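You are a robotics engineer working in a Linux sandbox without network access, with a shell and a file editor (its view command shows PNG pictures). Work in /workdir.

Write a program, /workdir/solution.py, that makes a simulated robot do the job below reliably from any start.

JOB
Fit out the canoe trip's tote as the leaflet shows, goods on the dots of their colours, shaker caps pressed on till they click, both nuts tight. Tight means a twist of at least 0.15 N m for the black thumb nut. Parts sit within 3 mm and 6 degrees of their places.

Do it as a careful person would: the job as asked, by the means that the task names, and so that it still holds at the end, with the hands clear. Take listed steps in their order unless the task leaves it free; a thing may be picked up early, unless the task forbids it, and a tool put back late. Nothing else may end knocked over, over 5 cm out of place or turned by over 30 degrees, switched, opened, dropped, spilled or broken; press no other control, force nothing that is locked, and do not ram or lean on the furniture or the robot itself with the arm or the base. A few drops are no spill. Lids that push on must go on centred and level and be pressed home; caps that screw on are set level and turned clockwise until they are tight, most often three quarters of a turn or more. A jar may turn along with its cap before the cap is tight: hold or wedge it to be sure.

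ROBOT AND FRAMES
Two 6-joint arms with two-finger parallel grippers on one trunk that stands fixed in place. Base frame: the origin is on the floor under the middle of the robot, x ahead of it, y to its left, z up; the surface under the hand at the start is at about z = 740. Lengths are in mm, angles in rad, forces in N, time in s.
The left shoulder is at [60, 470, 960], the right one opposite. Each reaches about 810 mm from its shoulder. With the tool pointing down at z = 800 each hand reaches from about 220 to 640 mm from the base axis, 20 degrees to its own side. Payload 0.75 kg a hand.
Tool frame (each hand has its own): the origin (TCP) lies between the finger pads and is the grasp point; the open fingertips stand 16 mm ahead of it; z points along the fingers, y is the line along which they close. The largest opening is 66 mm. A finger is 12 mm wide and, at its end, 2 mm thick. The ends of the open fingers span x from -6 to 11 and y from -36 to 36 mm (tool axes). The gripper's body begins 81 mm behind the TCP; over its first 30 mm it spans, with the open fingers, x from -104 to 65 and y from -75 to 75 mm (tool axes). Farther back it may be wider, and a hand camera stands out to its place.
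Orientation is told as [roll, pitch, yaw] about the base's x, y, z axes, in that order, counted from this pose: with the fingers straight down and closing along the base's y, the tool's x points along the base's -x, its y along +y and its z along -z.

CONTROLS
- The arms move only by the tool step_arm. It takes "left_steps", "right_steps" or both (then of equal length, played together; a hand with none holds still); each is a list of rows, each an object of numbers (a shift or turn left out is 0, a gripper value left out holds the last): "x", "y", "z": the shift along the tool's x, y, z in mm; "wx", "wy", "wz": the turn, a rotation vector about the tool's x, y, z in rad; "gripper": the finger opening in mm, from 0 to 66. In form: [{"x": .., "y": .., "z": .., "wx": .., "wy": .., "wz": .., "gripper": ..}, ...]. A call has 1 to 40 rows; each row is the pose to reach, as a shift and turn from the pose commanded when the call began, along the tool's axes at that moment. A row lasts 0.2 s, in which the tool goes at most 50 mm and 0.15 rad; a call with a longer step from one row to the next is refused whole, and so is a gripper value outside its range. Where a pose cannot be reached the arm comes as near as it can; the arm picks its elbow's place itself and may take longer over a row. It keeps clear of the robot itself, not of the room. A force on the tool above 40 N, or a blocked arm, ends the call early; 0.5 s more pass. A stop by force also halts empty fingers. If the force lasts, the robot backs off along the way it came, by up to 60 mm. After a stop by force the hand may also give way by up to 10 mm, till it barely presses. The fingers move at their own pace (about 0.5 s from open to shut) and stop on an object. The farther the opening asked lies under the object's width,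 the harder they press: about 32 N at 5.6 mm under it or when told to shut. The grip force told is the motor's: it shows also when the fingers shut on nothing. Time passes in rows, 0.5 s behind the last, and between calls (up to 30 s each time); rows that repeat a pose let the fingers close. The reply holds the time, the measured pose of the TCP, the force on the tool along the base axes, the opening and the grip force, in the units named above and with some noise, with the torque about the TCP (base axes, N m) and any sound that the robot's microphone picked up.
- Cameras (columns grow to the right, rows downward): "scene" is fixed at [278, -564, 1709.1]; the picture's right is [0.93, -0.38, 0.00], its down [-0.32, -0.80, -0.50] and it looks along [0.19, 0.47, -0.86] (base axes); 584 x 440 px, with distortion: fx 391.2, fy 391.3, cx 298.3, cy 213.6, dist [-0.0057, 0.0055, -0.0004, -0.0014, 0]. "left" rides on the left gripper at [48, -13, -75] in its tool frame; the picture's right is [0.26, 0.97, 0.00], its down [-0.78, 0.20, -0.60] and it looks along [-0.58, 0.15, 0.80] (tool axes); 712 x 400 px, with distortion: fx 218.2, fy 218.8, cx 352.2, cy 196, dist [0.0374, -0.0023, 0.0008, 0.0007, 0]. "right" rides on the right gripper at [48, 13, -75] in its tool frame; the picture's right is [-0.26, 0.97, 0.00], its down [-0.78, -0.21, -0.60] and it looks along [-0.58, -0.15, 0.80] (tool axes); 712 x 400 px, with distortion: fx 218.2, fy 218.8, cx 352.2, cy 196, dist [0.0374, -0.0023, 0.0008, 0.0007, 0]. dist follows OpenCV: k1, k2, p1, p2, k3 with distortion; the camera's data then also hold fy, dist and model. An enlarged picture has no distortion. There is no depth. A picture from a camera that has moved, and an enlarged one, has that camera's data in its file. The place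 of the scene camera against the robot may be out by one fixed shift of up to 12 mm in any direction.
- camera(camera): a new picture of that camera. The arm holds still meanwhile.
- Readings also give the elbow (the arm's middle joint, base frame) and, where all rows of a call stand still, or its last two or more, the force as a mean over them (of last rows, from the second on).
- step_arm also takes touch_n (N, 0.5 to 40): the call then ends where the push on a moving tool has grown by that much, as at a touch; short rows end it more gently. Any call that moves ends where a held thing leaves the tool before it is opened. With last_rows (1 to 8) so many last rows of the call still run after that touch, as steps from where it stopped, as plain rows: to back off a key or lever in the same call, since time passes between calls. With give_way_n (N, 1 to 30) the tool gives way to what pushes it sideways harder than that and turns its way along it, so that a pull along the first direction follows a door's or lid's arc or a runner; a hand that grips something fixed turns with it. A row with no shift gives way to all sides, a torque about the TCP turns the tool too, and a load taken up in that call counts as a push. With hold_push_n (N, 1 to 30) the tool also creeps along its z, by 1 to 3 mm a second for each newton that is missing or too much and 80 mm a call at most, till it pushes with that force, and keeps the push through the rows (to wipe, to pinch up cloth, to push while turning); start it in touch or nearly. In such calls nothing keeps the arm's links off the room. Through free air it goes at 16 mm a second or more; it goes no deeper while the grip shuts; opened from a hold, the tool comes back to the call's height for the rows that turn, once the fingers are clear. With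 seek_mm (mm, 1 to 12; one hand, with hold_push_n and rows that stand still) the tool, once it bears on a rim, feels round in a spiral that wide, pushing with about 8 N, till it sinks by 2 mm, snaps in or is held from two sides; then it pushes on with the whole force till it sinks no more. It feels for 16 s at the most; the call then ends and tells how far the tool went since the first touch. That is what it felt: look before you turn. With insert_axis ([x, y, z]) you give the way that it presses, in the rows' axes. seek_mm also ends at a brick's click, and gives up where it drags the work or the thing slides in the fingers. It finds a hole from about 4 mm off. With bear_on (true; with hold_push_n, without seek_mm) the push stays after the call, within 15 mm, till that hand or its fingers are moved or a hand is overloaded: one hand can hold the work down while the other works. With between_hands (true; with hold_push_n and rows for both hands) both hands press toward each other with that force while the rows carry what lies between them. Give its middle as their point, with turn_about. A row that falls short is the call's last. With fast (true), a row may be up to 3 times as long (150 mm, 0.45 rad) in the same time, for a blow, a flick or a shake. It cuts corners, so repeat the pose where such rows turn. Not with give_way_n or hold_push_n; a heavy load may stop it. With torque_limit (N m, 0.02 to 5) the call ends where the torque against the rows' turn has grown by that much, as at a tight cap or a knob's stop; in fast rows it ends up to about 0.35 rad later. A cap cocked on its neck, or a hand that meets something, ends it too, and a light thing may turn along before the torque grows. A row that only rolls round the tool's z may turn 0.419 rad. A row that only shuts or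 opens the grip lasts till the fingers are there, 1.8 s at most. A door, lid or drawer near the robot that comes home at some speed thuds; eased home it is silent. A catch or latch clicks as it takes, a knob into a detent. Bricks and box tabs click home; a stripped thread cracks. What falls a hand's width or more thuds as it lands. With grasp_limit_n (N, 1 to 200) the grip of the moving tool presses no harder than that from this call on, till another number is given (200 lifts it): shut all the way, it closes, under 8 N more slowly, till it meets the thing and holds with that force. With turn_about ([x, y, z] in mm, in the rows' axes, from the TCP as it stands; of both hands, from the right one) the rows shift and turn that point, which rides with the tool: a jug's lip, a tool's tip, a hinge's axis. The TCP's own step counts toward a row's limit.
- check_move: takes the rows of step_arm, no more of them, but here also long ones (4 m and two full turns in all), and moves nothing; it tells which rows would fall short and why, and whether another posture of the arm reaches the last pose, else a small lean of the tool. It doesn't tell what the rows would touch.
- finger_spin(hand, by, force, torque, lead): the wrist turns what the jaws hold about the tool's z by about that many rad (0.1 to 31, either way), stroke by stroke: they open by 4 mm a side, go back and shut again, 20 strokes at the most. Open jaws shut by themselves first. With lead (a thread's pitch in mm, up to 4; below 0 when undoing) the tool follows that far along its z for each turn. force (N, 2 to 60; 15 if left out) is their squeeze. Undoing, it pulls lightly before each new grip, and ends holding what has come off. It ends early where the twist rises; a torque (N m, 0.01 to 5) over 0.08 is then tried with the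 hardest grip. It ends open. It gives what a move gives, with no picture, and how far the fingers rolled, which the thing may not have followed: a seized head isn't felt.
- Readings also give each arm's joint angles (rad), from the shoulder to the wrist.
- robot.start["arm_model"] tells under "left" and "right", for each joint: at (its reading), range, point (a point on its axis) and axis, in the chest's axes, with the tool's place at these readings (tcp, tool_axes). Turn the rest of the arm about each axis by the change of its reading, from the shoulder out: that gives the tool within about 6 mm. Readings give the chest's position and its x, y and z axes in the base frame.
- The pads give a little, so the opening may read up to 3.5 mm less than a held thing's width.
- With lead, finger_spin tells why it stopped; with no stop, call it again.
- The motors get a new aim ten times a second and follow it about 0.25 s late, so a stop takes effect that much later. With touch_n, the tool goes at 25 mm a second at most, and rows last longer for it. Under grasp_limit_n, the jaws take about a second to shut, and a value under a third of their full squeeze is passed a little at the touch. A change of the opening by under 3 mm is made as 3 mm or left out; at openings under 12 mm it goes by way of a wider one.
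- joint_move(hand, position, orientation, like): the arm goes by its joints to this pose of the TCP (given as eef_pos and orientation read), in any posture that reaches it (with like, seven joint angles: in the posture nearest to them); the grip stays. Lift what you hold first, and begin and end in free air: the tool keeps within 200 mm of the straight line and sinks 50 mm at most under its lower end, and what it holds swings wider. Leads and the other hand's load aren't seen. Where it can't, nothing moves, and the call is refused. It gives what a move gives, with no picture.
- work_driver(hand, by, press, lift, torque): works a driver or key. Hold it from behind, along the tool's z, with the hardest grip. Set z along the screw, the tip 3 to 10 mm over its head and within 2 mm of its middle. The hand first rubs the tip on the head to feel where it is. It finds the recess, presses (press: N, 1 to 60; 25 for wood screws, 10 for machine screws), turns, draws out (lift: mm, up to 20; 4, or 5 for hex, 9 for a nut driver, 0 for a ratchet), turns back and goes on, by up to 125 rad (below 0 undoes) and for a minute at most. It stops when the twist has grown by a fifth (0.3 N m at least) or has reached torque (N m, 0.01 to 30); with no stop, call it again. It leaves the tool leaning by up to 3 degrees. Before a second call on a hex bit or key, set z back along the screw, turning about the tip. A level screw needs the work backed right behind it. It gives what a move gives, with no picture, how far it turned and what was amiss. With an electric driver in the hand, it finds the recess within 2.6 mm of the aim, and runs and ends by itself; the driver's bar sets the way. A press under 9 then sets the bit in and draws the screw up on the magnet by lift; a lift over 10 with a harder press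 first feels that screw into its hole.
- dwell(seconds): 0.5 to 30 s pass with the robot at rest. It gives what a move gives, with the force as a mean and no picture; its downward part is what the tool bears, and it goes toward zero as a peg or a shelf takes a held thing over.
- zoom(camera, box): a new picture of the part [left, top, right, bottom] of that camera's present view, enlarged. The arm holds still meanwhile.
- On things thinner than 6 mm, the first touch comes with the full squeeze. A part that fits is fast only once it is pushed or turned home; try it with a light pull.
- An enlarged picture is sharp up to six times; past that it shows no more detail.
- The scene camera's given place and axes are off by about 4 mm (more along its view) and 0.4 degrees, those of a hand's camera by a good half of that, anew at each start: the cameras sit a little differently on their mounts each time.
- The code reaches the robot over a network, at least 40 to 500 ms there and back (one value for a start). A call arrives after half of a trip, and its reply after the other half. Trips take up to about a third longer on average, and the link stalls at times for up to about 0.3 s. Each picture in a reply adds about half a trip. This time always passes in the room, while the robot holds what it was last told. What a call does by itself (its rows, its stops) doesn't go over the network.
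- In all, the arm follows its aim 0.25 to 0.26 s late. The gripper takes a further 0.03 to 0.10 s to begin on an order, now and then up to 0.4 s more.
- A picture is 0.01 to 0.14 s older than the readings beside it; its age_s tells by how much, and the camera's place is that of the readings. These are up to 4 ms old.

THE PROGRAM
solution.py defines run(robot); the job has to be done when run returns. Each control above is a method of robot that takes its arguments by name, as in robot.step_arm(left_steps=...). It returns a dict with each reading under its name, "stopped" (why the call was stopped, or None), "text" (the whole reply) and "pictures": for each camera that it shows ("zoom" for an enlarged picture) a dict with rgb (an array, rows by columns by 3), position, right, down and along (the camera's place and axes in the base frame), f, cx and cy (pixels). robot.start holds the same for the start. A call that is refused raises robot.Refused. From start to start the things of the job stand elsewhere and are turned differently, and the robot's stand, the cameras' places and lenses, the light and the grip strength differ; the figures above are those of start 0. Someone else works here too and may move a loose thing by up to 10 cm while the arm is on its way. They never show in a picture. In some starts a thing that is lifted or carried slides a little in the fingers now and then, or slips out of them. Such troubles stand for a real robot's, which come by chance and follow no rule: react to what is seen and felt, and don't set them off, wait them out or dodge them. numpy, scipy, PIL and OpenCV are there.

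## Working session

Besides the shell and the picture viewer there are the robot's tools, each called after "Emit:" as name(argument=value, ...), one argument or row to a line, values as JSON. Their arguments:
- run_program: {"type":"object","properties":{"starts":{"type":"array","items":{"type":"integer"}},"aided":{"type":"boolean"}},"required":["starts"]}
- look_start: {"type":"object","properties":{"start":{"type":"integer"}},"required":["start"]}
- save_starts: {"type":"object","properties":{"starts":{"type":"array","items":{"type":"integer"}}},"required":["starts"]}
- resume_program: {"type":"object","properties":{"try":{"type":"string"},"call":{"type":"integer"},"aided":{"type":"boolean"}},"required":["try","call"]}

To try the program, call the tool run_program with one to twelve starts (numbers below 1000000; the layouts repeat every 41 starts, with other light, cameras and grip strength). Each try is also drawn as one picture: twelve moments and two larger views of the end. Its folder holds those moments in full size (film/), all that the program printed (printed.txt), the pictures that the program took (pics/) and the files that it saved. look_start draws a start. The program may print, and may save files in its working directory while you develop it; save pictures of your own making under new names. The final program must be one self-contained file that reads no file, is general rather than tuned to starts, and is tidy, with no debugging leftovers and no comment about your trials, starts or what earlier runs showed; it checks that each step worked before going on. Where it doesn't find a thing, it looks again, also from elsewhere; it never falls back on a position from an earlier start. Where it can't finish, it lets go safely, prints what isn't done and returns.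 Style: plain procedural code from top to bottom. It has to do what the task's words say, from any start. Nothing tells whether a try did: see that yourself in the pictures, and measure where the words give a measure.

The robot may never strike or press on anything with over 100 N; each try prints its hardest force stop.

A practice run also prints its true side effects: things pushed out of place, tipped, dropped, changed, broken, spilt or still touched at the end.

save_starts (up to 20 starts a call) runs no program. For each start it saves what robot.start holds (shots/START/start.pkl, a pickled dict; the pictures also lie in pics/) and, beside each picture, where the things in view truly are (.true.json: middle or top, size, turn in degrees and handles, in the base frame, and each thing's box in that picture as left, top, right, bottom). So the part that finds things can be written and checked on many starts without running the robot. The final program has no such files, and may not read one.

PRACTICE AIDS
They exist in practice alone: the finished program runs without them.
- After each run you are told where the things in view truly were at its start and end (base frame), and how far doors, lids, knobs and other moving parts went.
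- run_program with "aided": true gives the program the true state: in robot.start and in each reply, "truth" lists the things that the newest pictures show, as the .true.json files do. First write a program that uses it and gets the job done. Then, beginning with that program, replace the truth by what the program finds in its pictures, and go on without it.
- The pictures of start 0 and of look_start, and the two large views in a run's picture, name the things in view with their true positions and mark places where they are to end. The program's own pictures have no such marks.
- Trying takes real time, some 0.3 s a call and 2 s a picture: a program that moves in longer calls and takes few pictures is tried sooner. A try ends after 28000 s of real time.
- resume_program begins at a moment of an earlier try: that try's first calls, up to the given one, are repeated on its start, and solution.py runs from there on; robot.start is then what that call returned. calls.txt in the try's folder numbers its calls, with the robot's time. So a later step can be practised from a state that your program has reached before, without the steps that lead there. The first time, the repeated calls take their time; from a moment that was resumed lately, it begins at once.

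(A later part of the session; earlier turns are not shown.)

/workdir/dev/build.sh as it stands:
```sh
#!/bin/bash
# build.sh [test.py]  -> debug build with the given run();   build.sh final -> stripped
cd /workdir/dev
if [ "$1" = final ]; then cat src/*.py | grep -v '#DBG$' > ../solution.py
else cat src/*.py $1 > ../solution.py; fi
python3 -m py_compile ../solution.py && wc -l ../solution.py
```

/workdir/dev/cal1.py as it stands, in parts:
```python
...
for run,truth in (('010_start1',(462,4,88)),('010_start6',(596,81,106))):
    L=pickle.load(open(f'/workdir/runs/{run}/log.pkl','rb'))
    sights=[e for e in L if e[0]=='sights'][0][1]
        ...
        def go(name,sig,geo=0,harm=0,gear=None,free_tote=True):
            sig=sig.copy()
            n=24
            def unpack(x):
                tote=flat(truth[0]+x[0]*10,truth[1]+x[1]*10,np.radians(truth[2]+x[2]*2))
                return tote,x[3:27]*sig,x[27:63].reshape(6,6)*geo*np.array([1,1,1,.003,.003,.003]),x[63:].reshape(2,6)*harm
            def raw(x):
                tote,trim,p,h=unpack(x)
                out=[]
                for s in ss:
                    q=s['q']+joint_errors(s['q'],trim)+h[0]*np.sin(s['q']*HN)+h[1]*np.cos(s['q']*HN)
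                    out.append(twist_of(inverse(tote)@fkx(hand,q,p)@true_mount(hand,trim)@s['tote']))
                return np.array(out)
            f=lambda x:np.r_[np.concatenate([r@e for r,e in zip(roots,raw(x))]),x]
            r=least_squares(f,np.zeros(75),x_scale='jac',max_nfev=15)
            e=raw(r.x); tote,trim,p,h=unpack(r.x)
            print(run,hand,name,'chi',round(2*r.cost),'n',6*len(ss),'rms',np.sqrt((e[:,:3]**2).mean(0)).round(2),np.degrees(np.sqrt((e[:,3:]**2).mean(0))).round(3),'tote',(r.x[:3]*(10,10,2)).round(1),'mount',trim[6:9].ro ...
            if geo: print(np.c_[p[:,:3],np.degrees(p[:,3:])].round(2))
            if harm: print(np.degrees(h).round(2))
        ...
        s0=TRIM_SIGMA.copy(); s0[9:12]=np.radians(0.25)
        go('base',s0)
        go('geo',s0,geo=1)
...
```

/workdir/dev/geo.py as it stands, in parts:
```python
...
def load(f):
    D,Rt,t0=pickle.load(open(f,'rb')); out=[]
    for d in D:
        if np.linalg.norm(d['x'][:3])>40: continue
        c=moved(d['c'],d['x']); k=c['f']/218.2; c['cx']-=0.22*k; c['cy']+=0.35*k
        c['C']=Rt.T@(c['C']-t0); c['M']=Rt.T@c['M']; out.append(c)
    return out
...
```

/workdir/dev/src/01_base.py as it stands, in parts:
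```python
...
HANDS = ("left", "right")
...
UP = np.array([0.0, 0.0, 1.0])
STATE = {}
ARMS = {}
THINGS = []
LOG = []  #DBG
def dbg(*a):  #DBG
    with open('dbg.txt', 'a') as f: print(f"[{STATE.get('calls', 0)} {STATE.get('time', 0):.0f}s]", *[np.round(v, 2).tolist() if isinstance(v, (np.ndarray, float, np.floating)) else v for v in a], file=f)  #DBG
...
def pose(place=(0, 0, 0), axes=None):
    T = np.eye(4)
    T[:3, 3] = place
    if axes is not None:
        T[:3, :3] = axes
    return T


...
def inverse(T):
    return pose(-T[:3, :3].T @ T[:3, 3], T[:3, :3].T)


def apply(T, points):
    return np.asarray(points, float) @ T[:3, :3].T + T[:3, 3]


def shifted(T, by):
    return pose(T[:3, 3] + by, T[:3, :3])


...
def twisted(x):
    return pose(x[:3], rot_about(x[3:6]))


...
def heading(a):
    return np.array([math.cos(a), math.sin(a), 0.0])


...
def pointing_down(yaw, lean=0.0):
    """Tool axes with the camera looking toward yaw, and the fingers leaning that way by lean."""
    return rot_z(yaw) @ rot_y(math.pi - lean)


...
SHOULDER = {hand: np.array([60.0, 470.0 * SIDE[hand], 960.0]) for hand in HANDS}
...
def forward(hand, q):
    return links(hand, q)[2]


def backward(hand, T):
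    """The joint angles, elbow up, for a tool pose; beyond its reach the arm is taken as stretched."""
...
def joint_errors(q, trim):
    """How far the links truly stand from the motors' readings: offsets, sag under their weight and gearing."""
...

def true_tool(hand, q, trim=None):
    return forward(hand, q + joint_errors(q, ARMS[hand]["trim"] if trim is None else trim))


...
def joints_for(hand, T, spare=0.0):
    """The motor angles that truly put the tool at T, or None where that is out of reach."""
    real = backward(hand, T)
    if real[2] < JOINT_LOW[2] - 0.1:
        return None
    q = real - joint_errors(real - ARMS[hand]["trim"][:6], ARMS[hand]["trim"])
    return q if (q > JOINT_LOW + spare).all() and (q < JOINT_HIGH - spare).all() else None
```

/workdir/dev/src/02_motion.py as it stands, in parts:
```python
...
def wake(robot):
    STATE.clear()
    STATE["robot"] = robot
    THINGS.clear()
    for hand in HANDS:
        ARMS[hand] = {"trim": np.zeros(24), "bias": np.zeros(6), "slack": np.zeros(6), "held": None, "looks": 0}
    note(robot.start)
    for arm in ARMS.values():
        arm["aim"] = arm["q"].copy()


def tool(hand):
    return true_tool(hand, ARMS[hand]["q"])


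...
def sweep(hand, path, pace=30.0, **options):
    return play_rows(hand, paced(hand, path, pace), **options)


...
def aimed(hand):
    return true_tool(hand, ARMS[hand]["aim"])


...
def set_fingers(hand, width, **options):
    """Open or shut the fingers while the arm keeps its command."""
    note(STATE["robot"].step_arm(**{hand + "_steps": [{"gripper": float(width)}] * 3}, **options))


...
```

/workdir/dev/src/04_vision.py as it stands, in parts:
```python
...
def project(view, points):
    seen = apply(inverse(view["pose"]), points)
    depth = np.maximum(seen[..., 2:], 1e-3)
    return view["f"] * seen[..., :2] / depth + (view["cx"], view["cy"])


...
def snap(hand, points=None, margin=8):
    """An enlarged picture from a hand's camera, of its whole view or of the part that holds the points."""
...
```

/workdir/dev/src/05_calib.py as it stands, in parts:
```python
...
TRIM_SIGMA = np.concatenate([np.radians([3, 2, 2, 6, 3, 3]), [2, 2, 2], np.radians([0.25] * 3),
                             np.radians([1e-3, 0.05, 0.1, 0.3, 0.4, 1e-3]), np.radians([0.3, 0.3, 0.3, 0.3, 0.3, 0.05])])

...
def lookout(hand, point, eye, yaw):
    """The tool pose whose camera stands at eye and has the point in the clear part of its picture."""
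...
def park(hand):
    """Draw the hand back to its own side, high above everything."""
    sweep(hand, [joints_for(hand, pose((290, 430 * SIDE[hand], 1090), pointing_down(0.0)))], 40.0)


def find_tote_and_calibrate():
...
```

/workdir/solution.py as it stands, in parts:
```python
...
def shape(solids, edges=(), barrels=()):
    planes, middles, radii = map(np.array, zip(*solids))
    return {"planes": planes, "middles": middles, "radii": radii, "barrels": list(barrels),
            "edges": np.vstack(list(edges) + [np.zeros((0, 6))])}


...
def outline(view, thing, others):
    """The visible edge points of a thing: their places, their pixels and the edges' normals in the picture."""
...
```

```bash
cd /workdir/dev; python3 - <<'EOF'
s=open('cal1.py').read()
s=s.replace("x[27:63].reshape(6,6)*geo*np.array([1,1,1,.003,.003,.003])","x[27:63].reshape(6,6)*geo")
s=s.replace("if geo: print(np.c_[p[:,:3],np.degrees(p[:,3:])].round(2))","print('     base',np.degrees(p[0,3:]).round(2),'off',np.degrees(trim[:6]).round(2),'sag',np.degrees(trim[12:18]).round(2),'gear',np.degrees(trim[18:]).round(2))")
s=s[:s.index("        go('base',s0)")]+'''        g=np.zeros((6,6)); g[0,3:5]=0.006
        go('tilt',s0,geo=g)
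        s1=s0.copy(); s1[18:]*=1e-3
        go('tilt nogear',s1,geo=g)
        s2=s1.copy(); s2[12:18]*=1e-3
        go('tilt nogear nosag',s2,geo=g)
        g2=g.copy(); g2[2,2]=1; g2[3,2]=1
        go('tilt len',s0,geo=g2)
'''
open('cal2.py','w').write(s)
EOF
time python3 cal2.py
```

```text
{'name': 'plywood tote', 'centre': [462.0, 4.0, 828.0], 'size': [307.0, 147.0, 176.0], 'yaw': 88.0, 'tilt': 0, 'foot_top_z': [740.0, 916.0]}
010_start1 left tilt chi 187 n 126 rms [0.2  0.17 0.22] [0.057 0.06  0.031] tote [ 2.3 -1.4 -0.3] mount [0.4 1.1 4.6] [-0.05  0.07  0.04]
     base [-0.14  0.09  0.  ] off [ 0.03 -0.08 -0.02  0.48 -0.89  0.55] sag [-0.   -0.09  0.13 -0.32  0.02  0.  ] gear [-0.    0.4  -0.12 -0.28 -0.04  0.  ]
010_start1 left tilt nogear chi 239 n 126 rms [0.21 0.18 0.27] [0.06  0.066 0.039] tote [ 2.6 -1.7 -0.3] mount [0.4 1.2 4.5] [-0.07  0.06  0.03]
     base [-0.05  0.13  0.  ] off [ 0.03 -0.11 -0.1   0.5  -0.85  0.56] sag [-0.   -0.    0.03 -0.01 -0.08  0.  ] gear [ 0.  0. -0. -0.  0.  0.]
010_start1 left tilt nogear nosag chi 243 n 126 rms [0.22 0.19 0.27] [0.061 0.064 0.037] tote [ 2.6 -1.8 -0.3] mount [0.4 1.1 4.6] [-0.07  0.06  0.03]
     base [-0.05  0.12  0.  ] off [ 0.03 -0.11 -0.09  0.5  -0.87  0.57] sag [ 0. -0. -0.  0. -0.  0.] gear [ 0.  0. -0. -0.  0.  0.]
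010_start1 left tilt len chi 178 n 126 rms [0.2  0.17 0.22] [0.062 0.056 0.029] tote [ 1.5 -0.5 -0.3] mount [0.4 1.3 4.3] [-0.05  0.07  0.04]
     base [-0.11  0.12  0.  ] off [ 0.01 -0.08 -0.11  0.48 -0.83  0.55] sag [ 0.   -0.07  0.11 -0.47  0.02 -0.  ] gear [ 0.09  0.32 -0.03 -0.35  0.    0.  ]
010_start1 right tilt chi 124 n 102 rms [0.15 0.19 0.21] [0.046 0.045 0.022] tote [-1.8  0.4 -0.2] mount [-1.5 -0.7 -0.8] [-0.05 -0.07  0.01]
     base [ 0.3  -0.26  0.  ] off [-1.04 -0.11  0.4   2.87  0.38  4.21] sag [-0.    0.01 -0.03  0.17 -0.06  0.  ] gear [ 0.04  0.05  0.08  0.07  0.02 -0.01]
010_start1 right tilt nogear chi 138 n 102 rms [0.15 0.2  0.22] [0.044 0.046 0.025] tote [-1.8  0.4 -0.3] mount [-1.5 -0.6 -0.9] [-0.05 -0.07  0.01]
     base [ 0.32 -0.27  0.  ] off [-1.03 -0.1   0.44  2.86  0.33  4.22] sag [ 0.    0.   -0.05  0.12  0.05 -0.  ] gear [ 0.  0.  0.  0. -0. -0.]
010_start1 right tilt nogear nosag chi 148 n 102 rms [0.15 0.21 0.23] [0.045 0.046 0.024] tote [-1.6  0.6 -0.2] mount [-1.4 -0.6 -1. ] [-0.05 -0.08  0.  ]
     base [ 0.26 -0.21  0.  ] off [-1.03 -0.1   0.34  2.86  0.35  4.22] sag [-0.  0. -0.  0.  0. -0.] gear [-0.  0.  0. -0. -0. -0.]
010_start1 right tilt len chi 118 n 102 rms [0.15 0.18 0.21] [0.046 0.047 0.022] tote [-2.7 -0.7 -0.2] mount [-1.5 -0.5 -1.1] [-0.05 -0.07  0.01]
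     base [ 0.31 -0.26 -0.  ] off [-1.06 -0.13  0.36  2.87  0.43  4.21] sag [-0.    0.03 -0.03  0.13  0.01 -0.  ] gear [ 0.14  0.06  0.2   0.03  0.1  -0.01]
{'name': 'plywood tote', 'centre': [596.0, 81.0, 828.0], 'size': [307.0, 147.0, 176.0], 'yaw': 106.0, 'tilt': 0, 'foot_top_z': [740.0, 916.0]}
010_start6 left tilt chi 150 n 126 rms [0.19 0.13 0.23] [0.057 0.07  0.021] tote [ 7.4 -4.8  0.1] mount [-0.3  1.7 -1. ] [-0.17 -0.16 -0.1 ]
     base [-0.09  0.39  0.  ] off [ 0.62 -0.11 -0.45 -0.3  -2.59 -1.71] sag [-0.   -0.09  0.08 -0.06  0.03  0.  ] gear [-0.03  0.41 -0.03  0.04  0.06 -0.  ]
010_start6 left tilt nogear chi 170 n 126 rms [0.19 0.13 0.25] [0.056 0.071 0.023] tote [ 7.4 -4.8  0. ] mount [-0.3  1.7 -1. ] [-0.17 -0.16 -0.1 ]
     base [-0.07  0.42  0.  ] off [ 0.62 -0.15 -0.43 -0.3  -2.54 -1.72] sag [-0.   -0.   -0.05 -0.17 -0.14 -0.  ] gear [-0.  0. -0. -0.  0. -0.]
010_start6 left tilt nogear nosag chi 191 n 126 rms [0.21 0.14 0.24] [0.059 0.072 0.026] tote [ 7.6 -4.9  0.1] mount [-0.3  1.4 -0.6] [-0.17 -0.16 -0.1 ]
     base [-0.18  0.23  0.  ] off [ 0.62  0.02 -0.46 -0.29 -2.55 -1.7 ] sag [-0.  0. -0. -0. -0. -0.] gear [-0.  0. -0.  0.  0. -0.]
010_start6 left tilt len chi 141 n 126 rms [0.18 0.12 0.22] [0.058 0.069 0.018] tote [ 5.6 -3.5  0.1] mount [-0.3  2.1 -1.5] [-0.17 -0.16 -0.1 ]
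     base [-0.06  0.42 -0.  ] off [ 0.63 -0.26 -0.41 -0.3  -2.53 -1.7 ] sag [ 0.   -0.07  0.06 -0.12  0.14  0.  ] gear [ 0.11  0.54  0.16  0.02  0.19 -0.  ]
010_start6 right tilt chi 94 n 96 rms [0.14 0.14 0.17] [0.059 0.064 0.017] tote [-1.6 -1.4  0.3] mount [-5.4  1.1  2.2] [0.1  0.13 0.23]
     base [0.28 0.06 0.  ] off [-0.76 -0.16  0.13  1.28  1.13  4.98] sag [-0.    0.02  0.07  0.09  0.11  0.  ] gear [ 0.01 -0.09 -0.02 -0.04  0.04 -0.01]
010_start6 right tilt nogear chi 105 n 96 rms [0.15 0.13 0.18] [0.057 0.07  0.017] tote [-1.4 -1.3  0.3] mount [-5.4  1.1  2.3] [0.1  0.13 0.23]
     base [0.26 0.06 0.  ] off [-0.77 -0.12  0.07  1.3   1.18  4.98] sag [-0.    0.    0.02  0.2   0.09 -0.  ] gear [ 0. -0. -0. -0.  0. -0.]
010_start6 right tilt nogear nosag chi 110 n 96 rms [0.16 0.14 0.19] [0.063 0.071 0.016] tote [-1.6 -1.4  0.3] mount [-5.4  1.4  1.8] [0.1  0.13 0.23]
     base [0.12 0.22 0.  ] off [-0.77 -0.28  0.07  1.28  1.19  4.98] sag [-0. -0.  0.  0. -0. -0.] gear [ 0. -0.  0. -0.  0. -0.]
010_start6 right tilt len chi 94 n 96 rms [0.14 0.14 0.17] [0.059 0.064 0.017] tote [-1.6 -1.5  0.3] mount [-5.4  1.1  2.2] [0.1  0.13 0.23]
     base [ 0.28  0.06 -0.  ] off [-0.77 -0.17  0.14  1.28  1.13  4.98] sag [-0.    0.02  0.07  0.09  0.11 -0.  ] gear [ 0.01 -0.08 -0.02 -0.05  0.04 -0.01]
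real	0m34.820s
user	0m57.249s
sys	0m0.032s
```

View /workdir/start0/pics/000_scene.png

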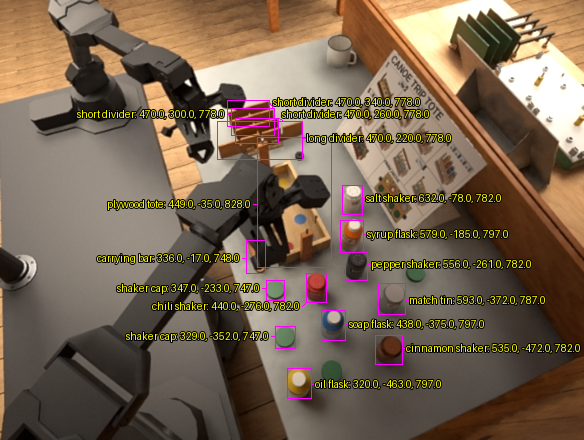

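```bash
cd /workdir; ls shots/0 shots/0/pics pics | head -40; python3 - <<'EOF'
import json,glob
for s in (0,3):
    f=glob.glob(f'/workdir/shots/{s}/pics/*scene*.true.json')[0]
    d=json.load(open(f))
    d=d if isinstance(d,list) else d.get('things',d)
    for t in d: print({k:v for k,v in t.items() if k!='box'})
    print()
EOF
```

```text
pics:
a.png
b.png
fm_left.png
fm_right.png
starts0.png
starts1.png

shots/0:
pics
start.pkl

shots/0/pics:
000_left.json
000_left.png
000_left.true.json
000_right.json
000_right.png
000_right.true.json
000_scene.json
000_scene.png
000_scene.true.json
{'name': 'plywood tote', 'centre': [449.0, -35.0, 828.0], 'size': [307.0, 147.0, 176.0], 'yaw': -88.0, 'tilt': 0, 'foot_top_z': [740.0, 916.0]}
{'name': 'long divider', 'centre': [470.0, 220.0, 778.0], 'size': [268.0, 5.0, 60.0], 'yaw': 0.0, 'tilt': 0, 'foot_top_z': [748.0, 808.0]}
{'name': 'short divider', 'centre': [470.0, 260.0, 778.0], 'size': [136.0, 5.0, 60.0], 'yaw': 0.0, 'tilt': 0, 'foot_top_z': [748.0, 808.0]}
{'name': 'short divider', 'centre': [470.0, 300.0, 778.0], 'size': [136.0, 5.0, 60.0], 'yaw': 0.0, 'tilt': 0, 'foot_top_z': [748.0, 808.0]}
{'name': 'short divider', 'centre': [470.0, 340.0, 778.0], 'size': [136.0, 5.0, 60.0], 'yaw': 0.0, 'tilt': 0, 'foot_top_z': [748.0, 808.0]}
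{'name': 'salt shaker', 'centre': [632.0, -78.0, 782.0], 'size': [48.0, 48.0, 84.0], 'yaw': 179.0, 'tilt': 0, 'foot_top_z': [740.0, 824.0]}
{'name': 'pepper shaker', 'centre': [556.0, -261.0, 782.0], 'size': [48.0, 48.0, 84.0], 'yaw': -3.0, 'tilt': 0, 'foot_top_z': [740.0, 824.0]}
{'name': 'cinnamon shaker', 'centre': [535.0, -472.0, 782.0], 'size': [48.0, 48.0, 84.0], 'yaw': 107.0, 'tilt': 0, 'foot_top_z': [740.0, 824.0]}
{'name': 'chili shaker', 'centre': [440.0, -276.0, 782.0], 'size': [48.0, 48.0, 84.0], 'yaw': 156.0, 'tilt': 0, 'foot_top_z': [740.0, 824.0]}
{'name': 'oil flask', 'centre': [320.0, -463.0, 797.0], 'size': [49.0, 49.0, 114.0], 'yaw': 138.0, 'tilt': 0, 'foot_top_z': [740.0, 854.0]}
{'name': 'syrup flask', 'centre': [579.0, -185.0, 797.0], 'size': [49.0, 49.0, 114.0], 'yaw': 107.0, 'tilt': 0, 'foot_top_z': [740.0, 854.0]}
{'name': 'soap flask', 'centre': [438.0, -375.0, 797.0], 'size': [49.0, 49.0, 114.0], 'yaw': -18.0, 'tilt': 0, 'foot_top_z': [740.0, 854.0]}
{'name': 'match tin', 'centre': [593.0, -372.0, 787.0], 'size': [47.0, 47.0, 95.0], 'yaw': -175.0, 'tilt': 0, 'foot_top_z': [740.0, 835.0]}
{'name': 'carrying bar', 'centre': [336.0, -17.0, 748.0], 'size': [319.0, 26.0, 16.0], 'yaw': -92.0, 'tilt': 0, 'foot_top_z': [740.0, 756.0]}
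{'name': 'shaker cap', 'centre': [347.0, -233.0, 747.0], 'size': [48.0, 48.0, 14.0], 'yaw': 5.0, 'tilt': 0, 'foot_top_z': [740.0, 754.0]}
{'name': 'shaker cap', 'centre': [329.0, -352.0, 747.0], 'size': [48.0, 48.0, 14.0], 'yaw': -74.0, 'tilt': 0, 'foot_top_z': [740.0, 754.0]}

{'name': 'plywood tote', 'centre': [558.0, 4.0, 828.0], 'size': [307.0, 147.0, 176.0], 'yaw': 127.0, 'tilt': 0, 'foot_top_z': [740.0, 916.0]}
{'name': 'long divider', 'centre': [520.0, 220.0, 778.0], 'size': [268.0, 5.0, 60.0], 'yaw': 0.0, 'tilt': 0, 'foot_top_z': [748.0, 808.0]}
{'name': 'short divider', 'centre': [520.0, 260.0, 778.0], 'size': [136.0, 5.0, 60.0], 'yaw': 0.0, 'tilt': 0, 'foot_top_z': [748.0, 808.0]}
{'name': 'short divider', 'centre': [520.0, 300.0, 778.0], 'size': [136.0, 5.0, 60.0], 'yaw': 0.0, 'tilt': 0, 'foot_top_z': [748.0, 808.0]}
{'name': 'short divider', 'centre': [520.0, 340.0, 778.0], 'size': [136.0, 5.0, 60.0], 'yaw': 0.0, 'tilt': 0, 'foot_top_z': [748.0, 808.0]}
{'name': 'salt shaker', 'centre': [463.0, -284.0, 782.0], 'size': [48.0, 48.0, 84.0], 'yaw': 36.0, 'tilt': 0, 'foot_top_z': [740.0, 824.0]}
{'name': 'pepper shaker', 'centre': [343.0, -392.0, 782.0], 'size': [48.0, 48.0, 84.0], 'yaw': 90.0, 'tilt': 0, 'foot_top_z': [740.0, 824.0]}
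{'name': 'cinnamon shaker', 'centre': [733.0, -302.0, 782.0], 'size': [48.0, 48.0, 84.0], 'yaw': -19.0, 'tilt': 0, 'foot_top_z': [740.0, 824.0]}
{'name': 'chili shaker', 'centre': [515.0, -391.0, 782.0], 'size': [48.0, 48.0, 84.0], 'yaw': -60.0, 'tilt': 0, 'foot_top_z': [740.0, 824.0]}
{'name': 'oil flask', 'centre': [585.0, -243.0, 797.0], 'size': [49.0, 49.0, 114.0], 'yaw': -46.0, 'tilt': 0, 'foot_top_z': [740.0, 854.0]}
{'name': 'syrup flask', 'centre': [702.0, -227.0, 797.0], 'size': [49.0, 49.0, 114.0], 'yaw': -82.0, 'tilt': 0, 'foot_top_z': [740.0, 854.0]}
{'name': 'soap flask', 'centre': [642.0, -502.0, 797.0], 'size': [49.0, 49.0, 114.0], 'yaw': -71.0, 'tilt': 0, 'foot_top_z': [740.0, 854.0]}
{'name': 'match tin', 'centre': [614.0, -363.0, 787.0], 'size': [47.0, 47.0, 95.0], 'yaw': -71.0, 'tilt': 0, 'foot_top_z': [740.0, 835.0]}
{'name': 'carrying bar', 'centre': [360.0, 8.0, 748.0], 'size': [319.0, 26.0, 16.0], 'yaw': -96.0, 'tilt': 0, 'foot_top_z': [740.0, 756.0]}
{'name': 'shaker cap', 'centre': [360.0, -213.0, 747.0], 'size': [48.0, 48.0, 14.0], 'yaw': -82.0, 'tilt': 0, 'foot_top_z': [740.0, 754.0]}
{'name': 'shaker cap', 'centre': [361.0, -297.0, 747.0], 'size': [48.0, 48.0, 14.0], 'yaw': 146.0, 'tilt': 0, 'foot_top_z': [740.0, 754.0]}
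```

```bash
cd /workdir/dev; python3 - <<'EOF'
import re
p='src/01_base.py'; s=open(p).read()
s=s.replace('''def true_tool(hand, q, trim=None):
    return forward(hand, q + joint_errors(q, ARMS[hand]["trim"] if trim is None else trim))
''','''def true_stand(hand, trim):
    return shifted(twisted(trim[24:30]), SHOULDER[hand]) @ pose(-SHOULDER[hand])


def true_tool(hand, q, trim=None):
    if trim is None:
        return ARMS[hand]["stand"] @ forward(hand, q + joint_errors(q, ARMS[hand]["trim"]))
    return true_stand(hand, trim) @ forward(hand, q + joint_errors(q, trim))
''')
s=s.replace("real = backward(hand, T)\n","real = backward(hand, inverse(ARMS[hand][\"stand\"]) @ T)\n")
open(p,'w').write(s)
p='src/02_motion.py'; s=open(p).read()
s=s.replace('"trim": np.zeros(24),','"trim": np.zeros(30), "stand": np.eye(4),')
open(p,'w').write(s)
p='src/05_calib.py'; s=open(p).read()
s=s.replace('''np.radians([1e-3, 0.05, 0.1, 0.3, 0.4, 1e-3]), np.radians([0.3, 0.3, 0.3, 0.3, 0.3, 0.05])])''','''np.radians([1e-3, 0.04, 0.08, 0.2, 0.2, 1e-3]), np.radians([0.1, 0.25, 0.1, 0.1, 0.1, 0.03]),
                             [3, 3, 1.5], np.radians([0.3, 0.3, 1e-3])])''')
s=s.replace("x[3:27]","x[3:33]").replace("x[27:]","x[33:]")
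s=s.replace('''    ARMS["left"]["trim"], ARMS["right"]["trim"] = x[3:33] * TRIM_SIGMA, x[33:] * TRIM_SIGMA
''','''    for hand, trim in zip(HANDS, x[3:].reshape(2, -1) * TRIM_SIGMA):
        ARMS[hand].update(trim=trim, stand=true_stand(hand, trim))
''')
open(p,'w').write(s)
EOF
cat > u2.py <<'EOF'


def tru(name):
    return [t for t in STATE['alltruth'] if name in t['name']]


def look_from(hand, point, dist, az, el, half, roll=0.0):
    point = np.array(point, float)
    eye = point + dist * (-math.cos(el) * heading(az) + math.sin(el) * UP)
    T = lookout(hand, point, eye, az + roll)
    q = joints_for(hand, T)
    if q is None:
        dbg('no reach', hand, point, az, el); return
    up = joints_for(hand, shifted(T, (0, 0, max(0, 1000 - T[2, 3]))))
    cur = aimed(hand)
    up0 = joints_for(hand, shifted(cur, (0, 0, max(0, 1000 - cur[2, 3]))), -0.1)
    sweep(hand, [u for u in (up0, up, q) if u is not None], 40.0)
    v = snap(hand, [point + half * np.array((a, b, c)) for a in (-1, 1) for b in (-1, 1) for c in (-1, 1)], 0)
    dbg('view', v['call'], hand, point, az, el)


def run(robot):
    wake(robot); STATE['ncal'] = 12
    STATE['alltruth'] = robot.start['truth']
    try:
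        tote = find_tote_and_calibrate()
        for h in HANDS: dbg(h, np.degrees(ARMS[h]['trim'][:6]), ARMS[h]['trim'][6:9], np.degrees(ARMS[h]['trim'][9:24]), ARMS[h]['trim'][24:27], np.degrees(ARMS[h]['trim'][27:]))
        pickle.dump((ARMS, THINGS), open('state.pkl', 'wb'))
        # gripper photos
        for tx, wid in ((0.0, 66), (1.57, 66), (-1.57, 30), (2.8, 5)):
            Tl = pose((330, 110, 1020), pointing_down(tx - 0.93))
            sweep('left', [joints_for('left', Tl)], 40.0, grip=wid)
            for dz, half, d in ((0, 50, 200), (90, 130, 300)):
                pt = Tl[:3, 3] + (0, 0, dz + 20)
                eye = pt + d * np.array([0.25, -0.97, 0.0])
                q = joints_for('right', lookout('right', pt, eye + (0, 0, 10), 1.82), -0.05)
                if q is None: dbg('nope', tx, dz); continue
                sweep('right', [q], 40.0)
                v = snap('right', [pt + half * np.array((a, b, c)) for a in (-1, 1) for b in (-1, 1) for c in (-1, 1)], 0)
                LOG.append(('other', v['call'], tool('left'), ARMS['left']['width']))
            snap('left')
        set_fingers('left', 66)
        park('left'); park('right')
        for name, half in (('chili', 55), ('oil', 70), ('tin', 60), ('cap', 30)):
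            t = tru(name)[0]; c = np.array(t['centre'], float)
            az = math.atan2(c[1] + 470, c[0] - 60)
            for el in (0.75, 1.35):
                look_from('right', c, 260, az, el, half)
        park('right')
    finally:
        pickle.dump(LOG, open('log.pkl', 'wb'))
EOF
./build.sh u2.py; python3 - <<'EOF'
import json,glob
for s in range(20):
    d=[]
    for f in glob.glob(f'/workdir/shots/{s}/pics/*.true.json'):
        e=json.load(open(f)); e=e if isinstance(e,list) else e.get('things',e)
        d+=e
    print(s,sorted({(t['name'][:5],int(t['centre'][0]),int(t['centre'][1]),int(t['yaw'])) for t in d if any(k in t['name'] for k in ('nut','bar','tote','long'))}))
EOF
```

```text
903 ../solution.py
0 [('carry', 336, -17, -92), ('long ', 470, 220, 0), ('plywo', 449, -35, -88)]
1 [('carry', 339, 26, -95), ('long ', 470, 220, 0), ('plywo', 462, 4, 88)]
2 [('carry', 268, 80, -86), ('long ', 420, 270, 0), ('plywo', 471, 44, 49)]
3 [('carry', 360, 8, -96), ('long ', 520, 220, 0), ('plywo', 558, 4, 127)]
4 [('carry', 286, 84, 93), ('long ', 420, 270, 0), ('plywo', 429, 55, -91)]
5 [('carry', 290, 42, 88), ('long ', 420, 270, 0), ('plywo', 434, 13, -91)]
6 [('carry', 386, 29, 102), ('long ', 520, 270, 0), ('plywo', 596, 81, 106)]
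7 [('carry', 271, 52, -87), ('long ', 420, 270, 0), ('plywo', 410, 77, -86)]
8 [('carry', 329, -21, -89), ('long ', 470, 220, 0), ('plywo', 457, 26, -92)]
9 [('carry', 332, -52, -88), ('long ', 470, 170, 0), ('plywo', 482, -27, 82)]
10 [('carry', 269, 37, -89), ('long ', 420, 270, 0), ('plywo', 407, 44, 93)]
11 [('carry', 250, 17, -90), ('long ', 420, 220, 0), ('plywo', 428, 26, -86)]
12 [('carry', 334, 13, -85), ('long ', 470, 270, 0), ('plywo', 469, 68, -87)]
13 [('carry', 259, 85, -93), ('long ', 420, 270, 0), ('plywo', 514, 54, 86)]
14 [('carry', 363, 37, -88), ('long ', 520, 270, 0), ('plywo', 506, 55, -90)]
15 [('carry', 280, 84, -93), ('long ', 420, 270, 0), ('plywo', 401, 50, -91)]
16 [('carry', 313, 16, 92), ('long ', 420, 270, 0), ('plywo', 496, 66, 91)]
17 [('carry', 270, -9, -85), ('long ', 420, 270, 0), ('plywo', 412, 44, -88)]
18 [('carry', 255, -7, -87), ('long ', 420, 220, 0), ('plywo', 418, 8, -88)]
19 [('carry', 255, 69, -88), ('long ', 420, 270, 0), ('plywo', 425, 72, -79)]
```

Emit:
run_program(
  starts=[0],
  aided=true,
)

```text
start 0: the program ran to its end; ended at 173 s after 101 calls; force stops 0; side effects: none; picture: runs/011_start0/film.png
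truly, at the start (base frame, mm): plywood tote middle [449.0, -35.0, 828.0], turned -88.0 degrees; long divider middle [470.0, 220.0, 778.0], turned 0.0 degrees; short divider middle [470.0, 260.0, 778.0], turned 0.0 degrees; short divider middle [470.0, 300.0, 778.0], turned 0.0 degrees; short divider middle [470.0, 340.0, 778.0], turned 0.0 degrees; salt shaker middle [632.0, -78.0, 782.0], turned 179.0 degrees; pepper shaker middle [556.0, -261.0, 782.0], turned -3.0 degrees; cinnamon shaker middle [535.0, -472.0, 782.0], turned 107.0 degrees; chili shaker middle [440.0, -276.0, 782.0], turned 156.0 degrees; oil flask middle [320.0, -463.0, 797.0], turned 138.0 degrees; syrup flask middle [579.0, -185.0, 797.0], turned 107.0 degrees; soap flask middle [438.0, -375.0, 797.0], turned -18.0 degrees; match tin middle [593.0, -372.0, 787.0], turned -175.0 degrees; carrying bar middle [336.0, -17.0, 748.0], turned -92.0 degrees; shaker cap middle [347.0, -233.0, 747.0], turned 5.0 degrees; shaker cap middle [329.0, -352.0, 747.0], turned -74.0 degrees
truly, at the end (base frame, mm): plywood tote middle [449.0, -35.0, 828.0], turned -88.0 degrees; long divider middle [470.0, 220.0, 778.0], turned 0.0 degrees; short divider middle [470.0, 260.0, 778.0], turned 0.0 degrees; short divider middle [470.0, 300.0, 778.0], turned 0.0 degrees; short divider middle [470.0, 340.0, 778.0], turned 0.0 degrees; salt shaker middle [632.0, -78.0, 782.0], turned 179.0 degrees; pepper shaker middle [556.0, -261.0, 782.0], turned -3.0 degrees; cinnamon shaker middle [535.0, -472.0, 782.0], turned 107.0 degrees; chili shaker middle [440.0, -276.0, 782.0], turned 156.0 degrees; oil flask middle [320.0, -463.0, 797.0], turned 138.0 degrees; syrup flask middle [579.0, -185.0, 797.0], turned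 107.0 degrees; soap flask middle [438.0, -375.0, 797.0], turned -18.0 degrees; match tin middle [593.0, -372.0, 787.0], turned -175.0 degrees; carrying bar middle [336.0, -17.0, 748.0], turned -92.0 degrees; shaker cap middle [347.0, -233.0, 747.0], turned 5.0 degrees; shaker cap middle [329.0, -352.0, 747.0], turned -74.0 degrees
```

```bash
cd /workdir/dev; grep -v 'dots\|sight' ../runs/011_start0/dbg.txt; cat > lg.py <<'EOF'
"""offline helpers for logs"""
import sys,pickle,os,numpy as np,cv2
sys.path.insert(0,'/workdir')
import solution as S
from solution import *
S.dbg=lambda *a: print(*[np.round(v,2).tolist() if isinstance(v,(np.ndarray,float,np.floating)) else v for v in a])
def load(run):
    L=pickle.load(open(f'/workdir/runs/{run}/log.pkl','rb'))
    V={}
    for e in L:
        if e[0]=='view':
            v=dict(e[1]); v['rgb']=cv2.imdecode(v['rgb'],1); v['things']=e[2]; v['truth']=e[3]; v['trims']=e[4]; V[v['call']]=v
    return L,V
def use(v):
    for h in HANDS: ARMS[h]={'trim':v['trims'][h],'stand':true_stand(h,v['trims'][h])}
    THINGS[:]=v['things']
def save(imgs,name='a',cols=2,scale=1.0):
    imgs=[cv2.resize(i,None,fx=scale,fy=scale,interpolation=cv2.INTER_AREA if scale<1 else cv2.INTER_CUBIC) for i in imgs]
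    h=max(i.shape[0] for i in imgs); w=max(i.shape[1] for i in imgs)
    rows=-(-len(imgs)//cols); out=np.zeros((rows*h,cols*w,3),np.uint8)
    for k,i in enumerate(imgs):
        if i.ndim==2: i=np.dstack([i]*3)
        out[k//cols*h:k//cols*h+i.shape[0],k%cols*w:k%cols*w+i.shape[1]]=np.clip(i,0,255)
    cv2.imwrite(f'/workdir/pics/{name}.png',out[...,::-1])
def lifted(v): return (np.sqrt(v['rgb']/255.)*255).astype(np.uint8)
def overlay(v,things,others=None,lift=False,col=(255,0,255)):
    im=lifted(v) if lift else v['rgb'].copy()
    for t in things:
        _,px,_=outline(v,t,things if others is None else others)
        for p in px: cv2.circle(im,(int(round(p[0]*8)),int(round(p[1]*8))),5,col,-1,cv2.LINE_AA,3)
    cv2.putText(im,str(v['call']),(5,20),0,0.6,(255,255,0),2)
    return im
EOF
python3 - <<'EOF'
from lg import *
L,V=load('011_start0')
oth=[e for e in L if e[0]=='other']
print([(e[1],e[3]) for e in oth])
save([np.rot90(lifted(V[e[1]]),0) for e in oth],'a',2)
EOF
```

```text
[4 8s]   calib 1 [456.17, -30.42] -87.03 [0.0]
[6 12s]   calib 2 [453.74, -31.77] -87.66 [0.2, 0.2]
[8 15s]   calib 3 [453.46, -33.3] -88.09 [0.7, 0.5, 1.0]
[29 43s]   calib 13 [453.33, -33.28] -88.32 [1.7, 2.0, 1.4, 2.0, 2.5, 2.1, 1.9, 1.2, 2.1, 2.9, 2.5, 3.6, 3.2]
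[33 54s]   calib 14 [446.71, -37.51] -89.05 [1.7, 2.0, 1.4, 2.0, 2.5, 2.1, 1.9, 1.2, 2.1, 2.9, 2.5, 3.6, 3.2, 0.1]
[35 61s]   calib 15 [445.21, -39.21] -89.22 [1.7, 2.0, 1.4, 2.0, 2.5, 2.1, 1.9, 1.2, 2.1, 2.9, 2.5, 3.6, 3.2, 0.3, 0.4]
[37 64s]   calib 16 [445.36, -38.81] -89.2 [1.7, 2.0, 1.4, 2.0, 2.5, 2.1, 1.9, 1.2, 2.1, 2.9, 2.5, 3.6, 3.2, 1.3, 0.9, 0.7]
[57 94s]   calib 23 [445.31, -39.11] -89.21 [1.7, 2.0, 1.4, 2.0, 2.5, 2.1, 1.9, 1.2, 2.1, 2.9, 2.5, 3.6, 3.2, 2.0, 2.5, 3.4, 2.6, 2.2, 2.5, 1.4, 3.1, 2.7, 2.4]
[59 102s] left [0.88, -0.26, -0.15, -0.79, -1.09, -1.5] [-1.33, 1.58, -1.57] [-0.05, 0.12, 0.12, 0.0, -0.0, 0.05, 0.07, 0.11, 0.0, -0.04, -0.04, -0.06, -0.07, -0.08, -0.0] [-0.15, 0.21, 1.74] [0.09, 0.41, -0.0]
[59 102s] right [-1.64, -0.22, 0.46, 2.44, 2.07, -2.88] [-2.97, -1.36, 1.09] [0.07, -0.11, -0.06, 0.0, -0.01, 0.01, -0.06, -0.03, 0.0, 0.04, 0.01, -0.09, 0.08, -0.05, -0.01] [0.15, -0.21, -0.51] [-0.11, -0.22, -0.0]
[90 157s] view 90 right [440.0, -276.0, 782.0] 0.47 0.75
[92 160s] view 92 right [440.0, -276.0, 782.0] 0.47 1.35
[92 160s] no reach right [320.0, -463.0, 797.0] 0.03 0.75
[94 162s] view 94 right [320.0, -463.0, 797.0] 0.03 1.35
[96 165s] view 96 right [593.0, -372.0, 787.0] 0.18 0.75
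[98 168s] view 98 right [593.0, -372.0, 787.0] 0.18 1.35
[98 168s] no reach right [347.0, -233.0, 747.0] 0.69 0.75
[100 171s] view 100 right [347.0, -233.0, 747.0] 0.69 1.35
[(62, 66.0), (64, 66.0), (68, 66.0), (70, 66.0), (75, 30.0), (77, 30.0), (82, 6.0), (84, 6.0)]
```

View /workdir/pics/a.png

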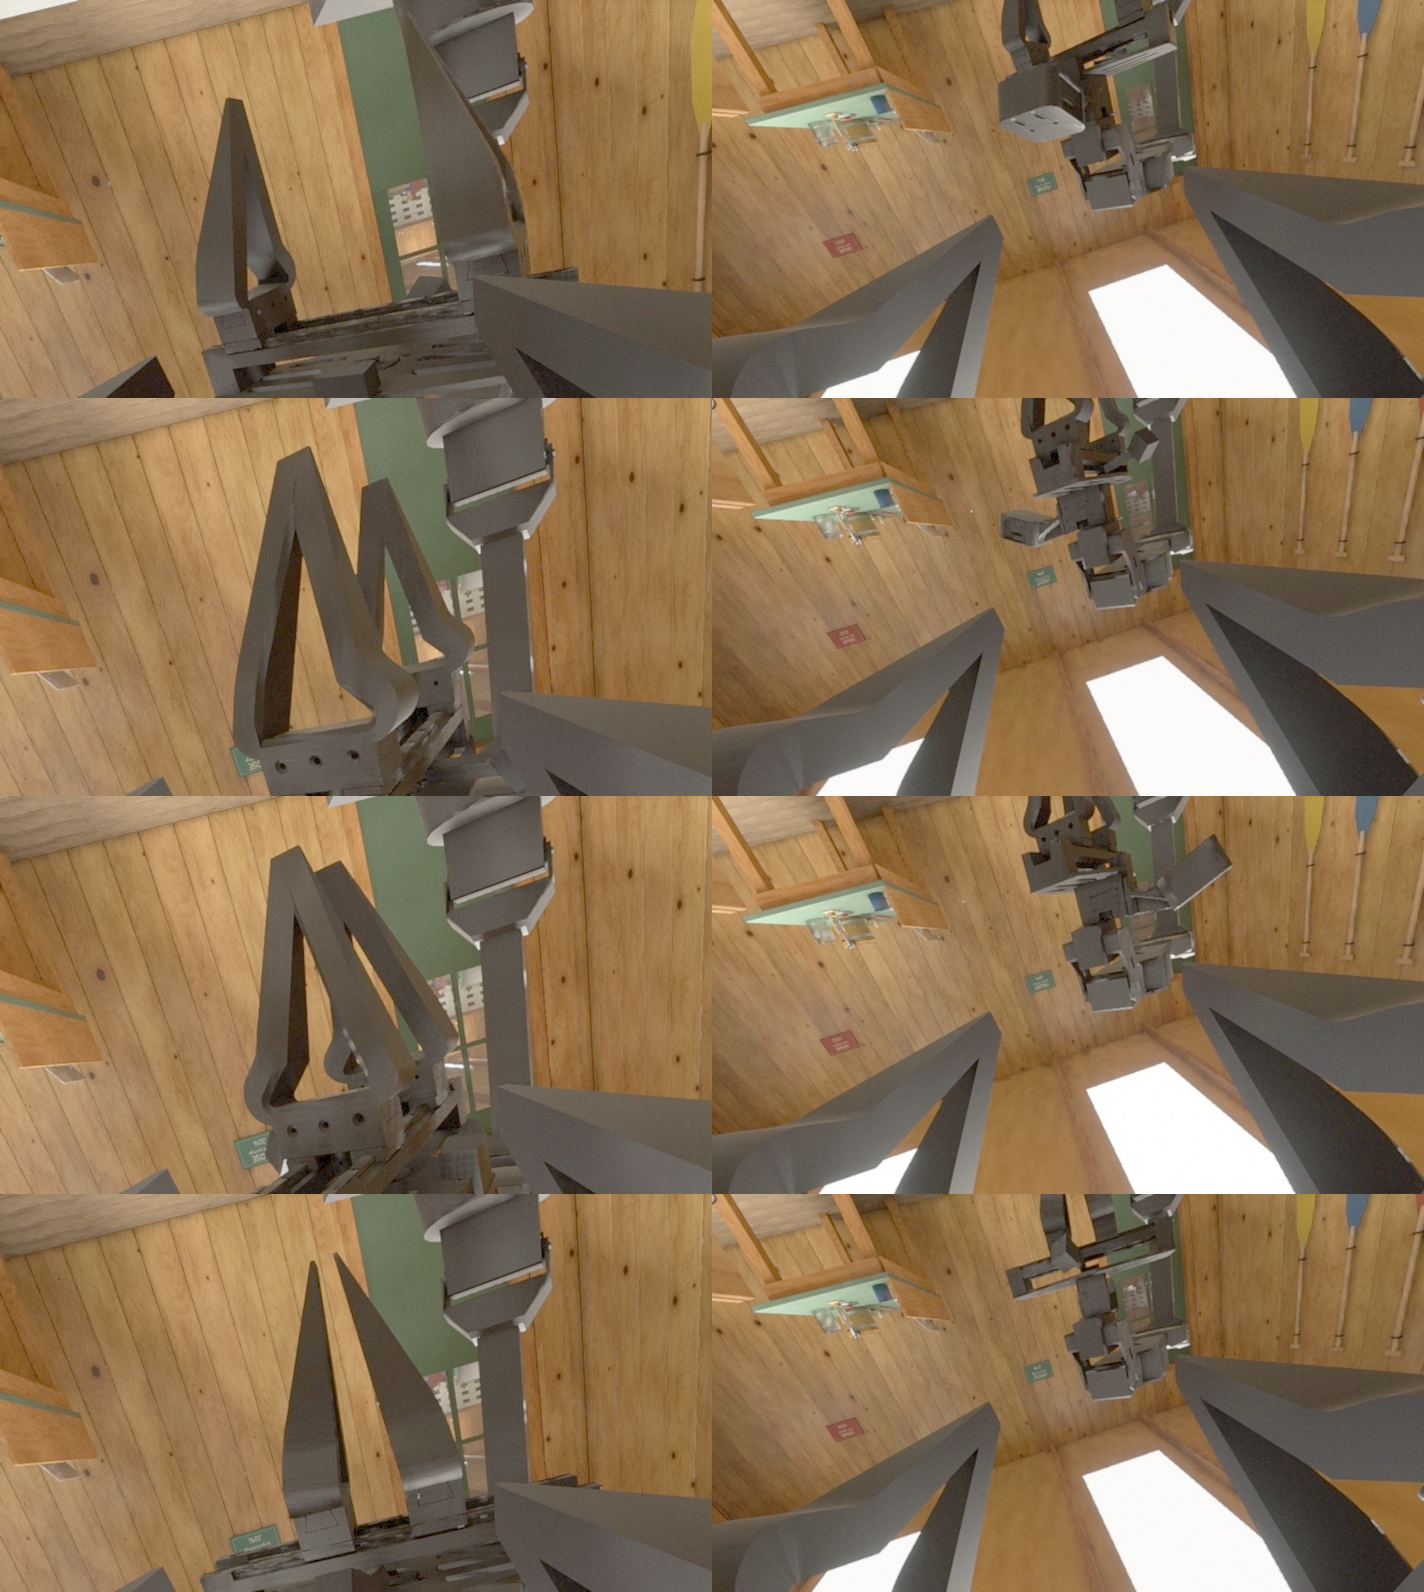

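```bash
cd /workdir/dev; cat >> lg.py <<'EOF'
def rect(v,T,o,a,b,ra,rb,k=4,step=10,lift=True,label=''):
    """image on the plane o + s*a + t*b (frame T); s to the right, t upward"""
    s,t=np.meshgrid(np.arange(ra[0],ra[1],1/k),np.arange(rb[1],rb[0],-1/k))
    P=np.array(o,float)+s[...,None]*np.array(a,float)+t[...,None]*np.array(b,float)
    im=cv2.remap(lifted(v) if lift else v['rgb'],project(v,apply(T,P)).astype(np.float32),None,cv2.INTER_CUBIC)
    ov=im.copy()
    for x in range(int(np.ceil(ra[0]/step))*step,int(ra[1]),step):
        c=int(round((x-ra[0])*k)); cv2.line(ov,(c,0),(c,im.shape[0]),(0,255,255) if x else (255,0,0),1)
    for y in range(int(np.ceil(rb[0]/step))*step,int(rb[1]),step):
        r=int(round((rb[1]-y)*k)); cv2.line(ov,(0,r),(im.shape[1],r),(0,255,255) if y else (255,0,0),1)
    im=cv2.addWeighted(im,0.7,ov,0.3,0)
    every=step*(1 if step*k>=36 else 2)
    for x in range(int(np.ceil(ra[0]/every))*every,int(ra[1]),every): cv2.putText(im,str(x),(int((x-ra[0])*k)-8,12),0,0.35,(255,255,255),1)
    for y in range(int(np.ceil(rb[0]/every))*every,int(rb[1]),every): cv2.putText(im,str(y),(1,int((rb[1]-y)*k)+4),0,0.35,(255,255,255),1)
    cv2.putText(im,str(v['call'])+label,(30,30),0,0.5,(255,255,0),1)
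    return im
EOF
python3 - <<'EOF'
from lg import *
L,V=load('011_start0')
oth={e[1]:e for e in L if e[0]=='other'}
for c,e in oth.items(): print(c,apply(inverse(e[2]),V[c]['pose'][:3,3]).round(0))
ims=[]
X,Y,Z=np.eye(3)
ims.append(rect(V[68],oth[68][2],(0,-33,0),X,Z,(-50,50),(-90,30),5))
ims.append(rect(V[75],oth[75][2],(0,15,0),X,Z,(-50,50),(-90,30),5))
ims.append(rect(V[82],oth[82][2],(0,0,0),Y,Z,(-50,50),(-90,30),5))
ims.append(rect(V[68],oth[68][2],(0,33,0),X,Z,(-50,50),(-90,30),5))
ims.append(rect(V[75],oth[75][2],(0,-15,0),X,Z,(-50,50),(-90,30),5))
ims.append(rect(V[62],oth[62][2],(0,0,0),Y,Z,(-50,50),(-90,30),5))
save(ims,'a',3)
EOF
```

```text
62 [-181.  -72.  -37.]
64 [-273. -114. -132.]
68 [  69. -186.  -26.]
70 [ 107. -283. -116.]
75 [-74. 181. -31.]
77 [-112.  279. -121.]
82 [198.   6. -28.]
84 [ 303.   11. -120.]
```

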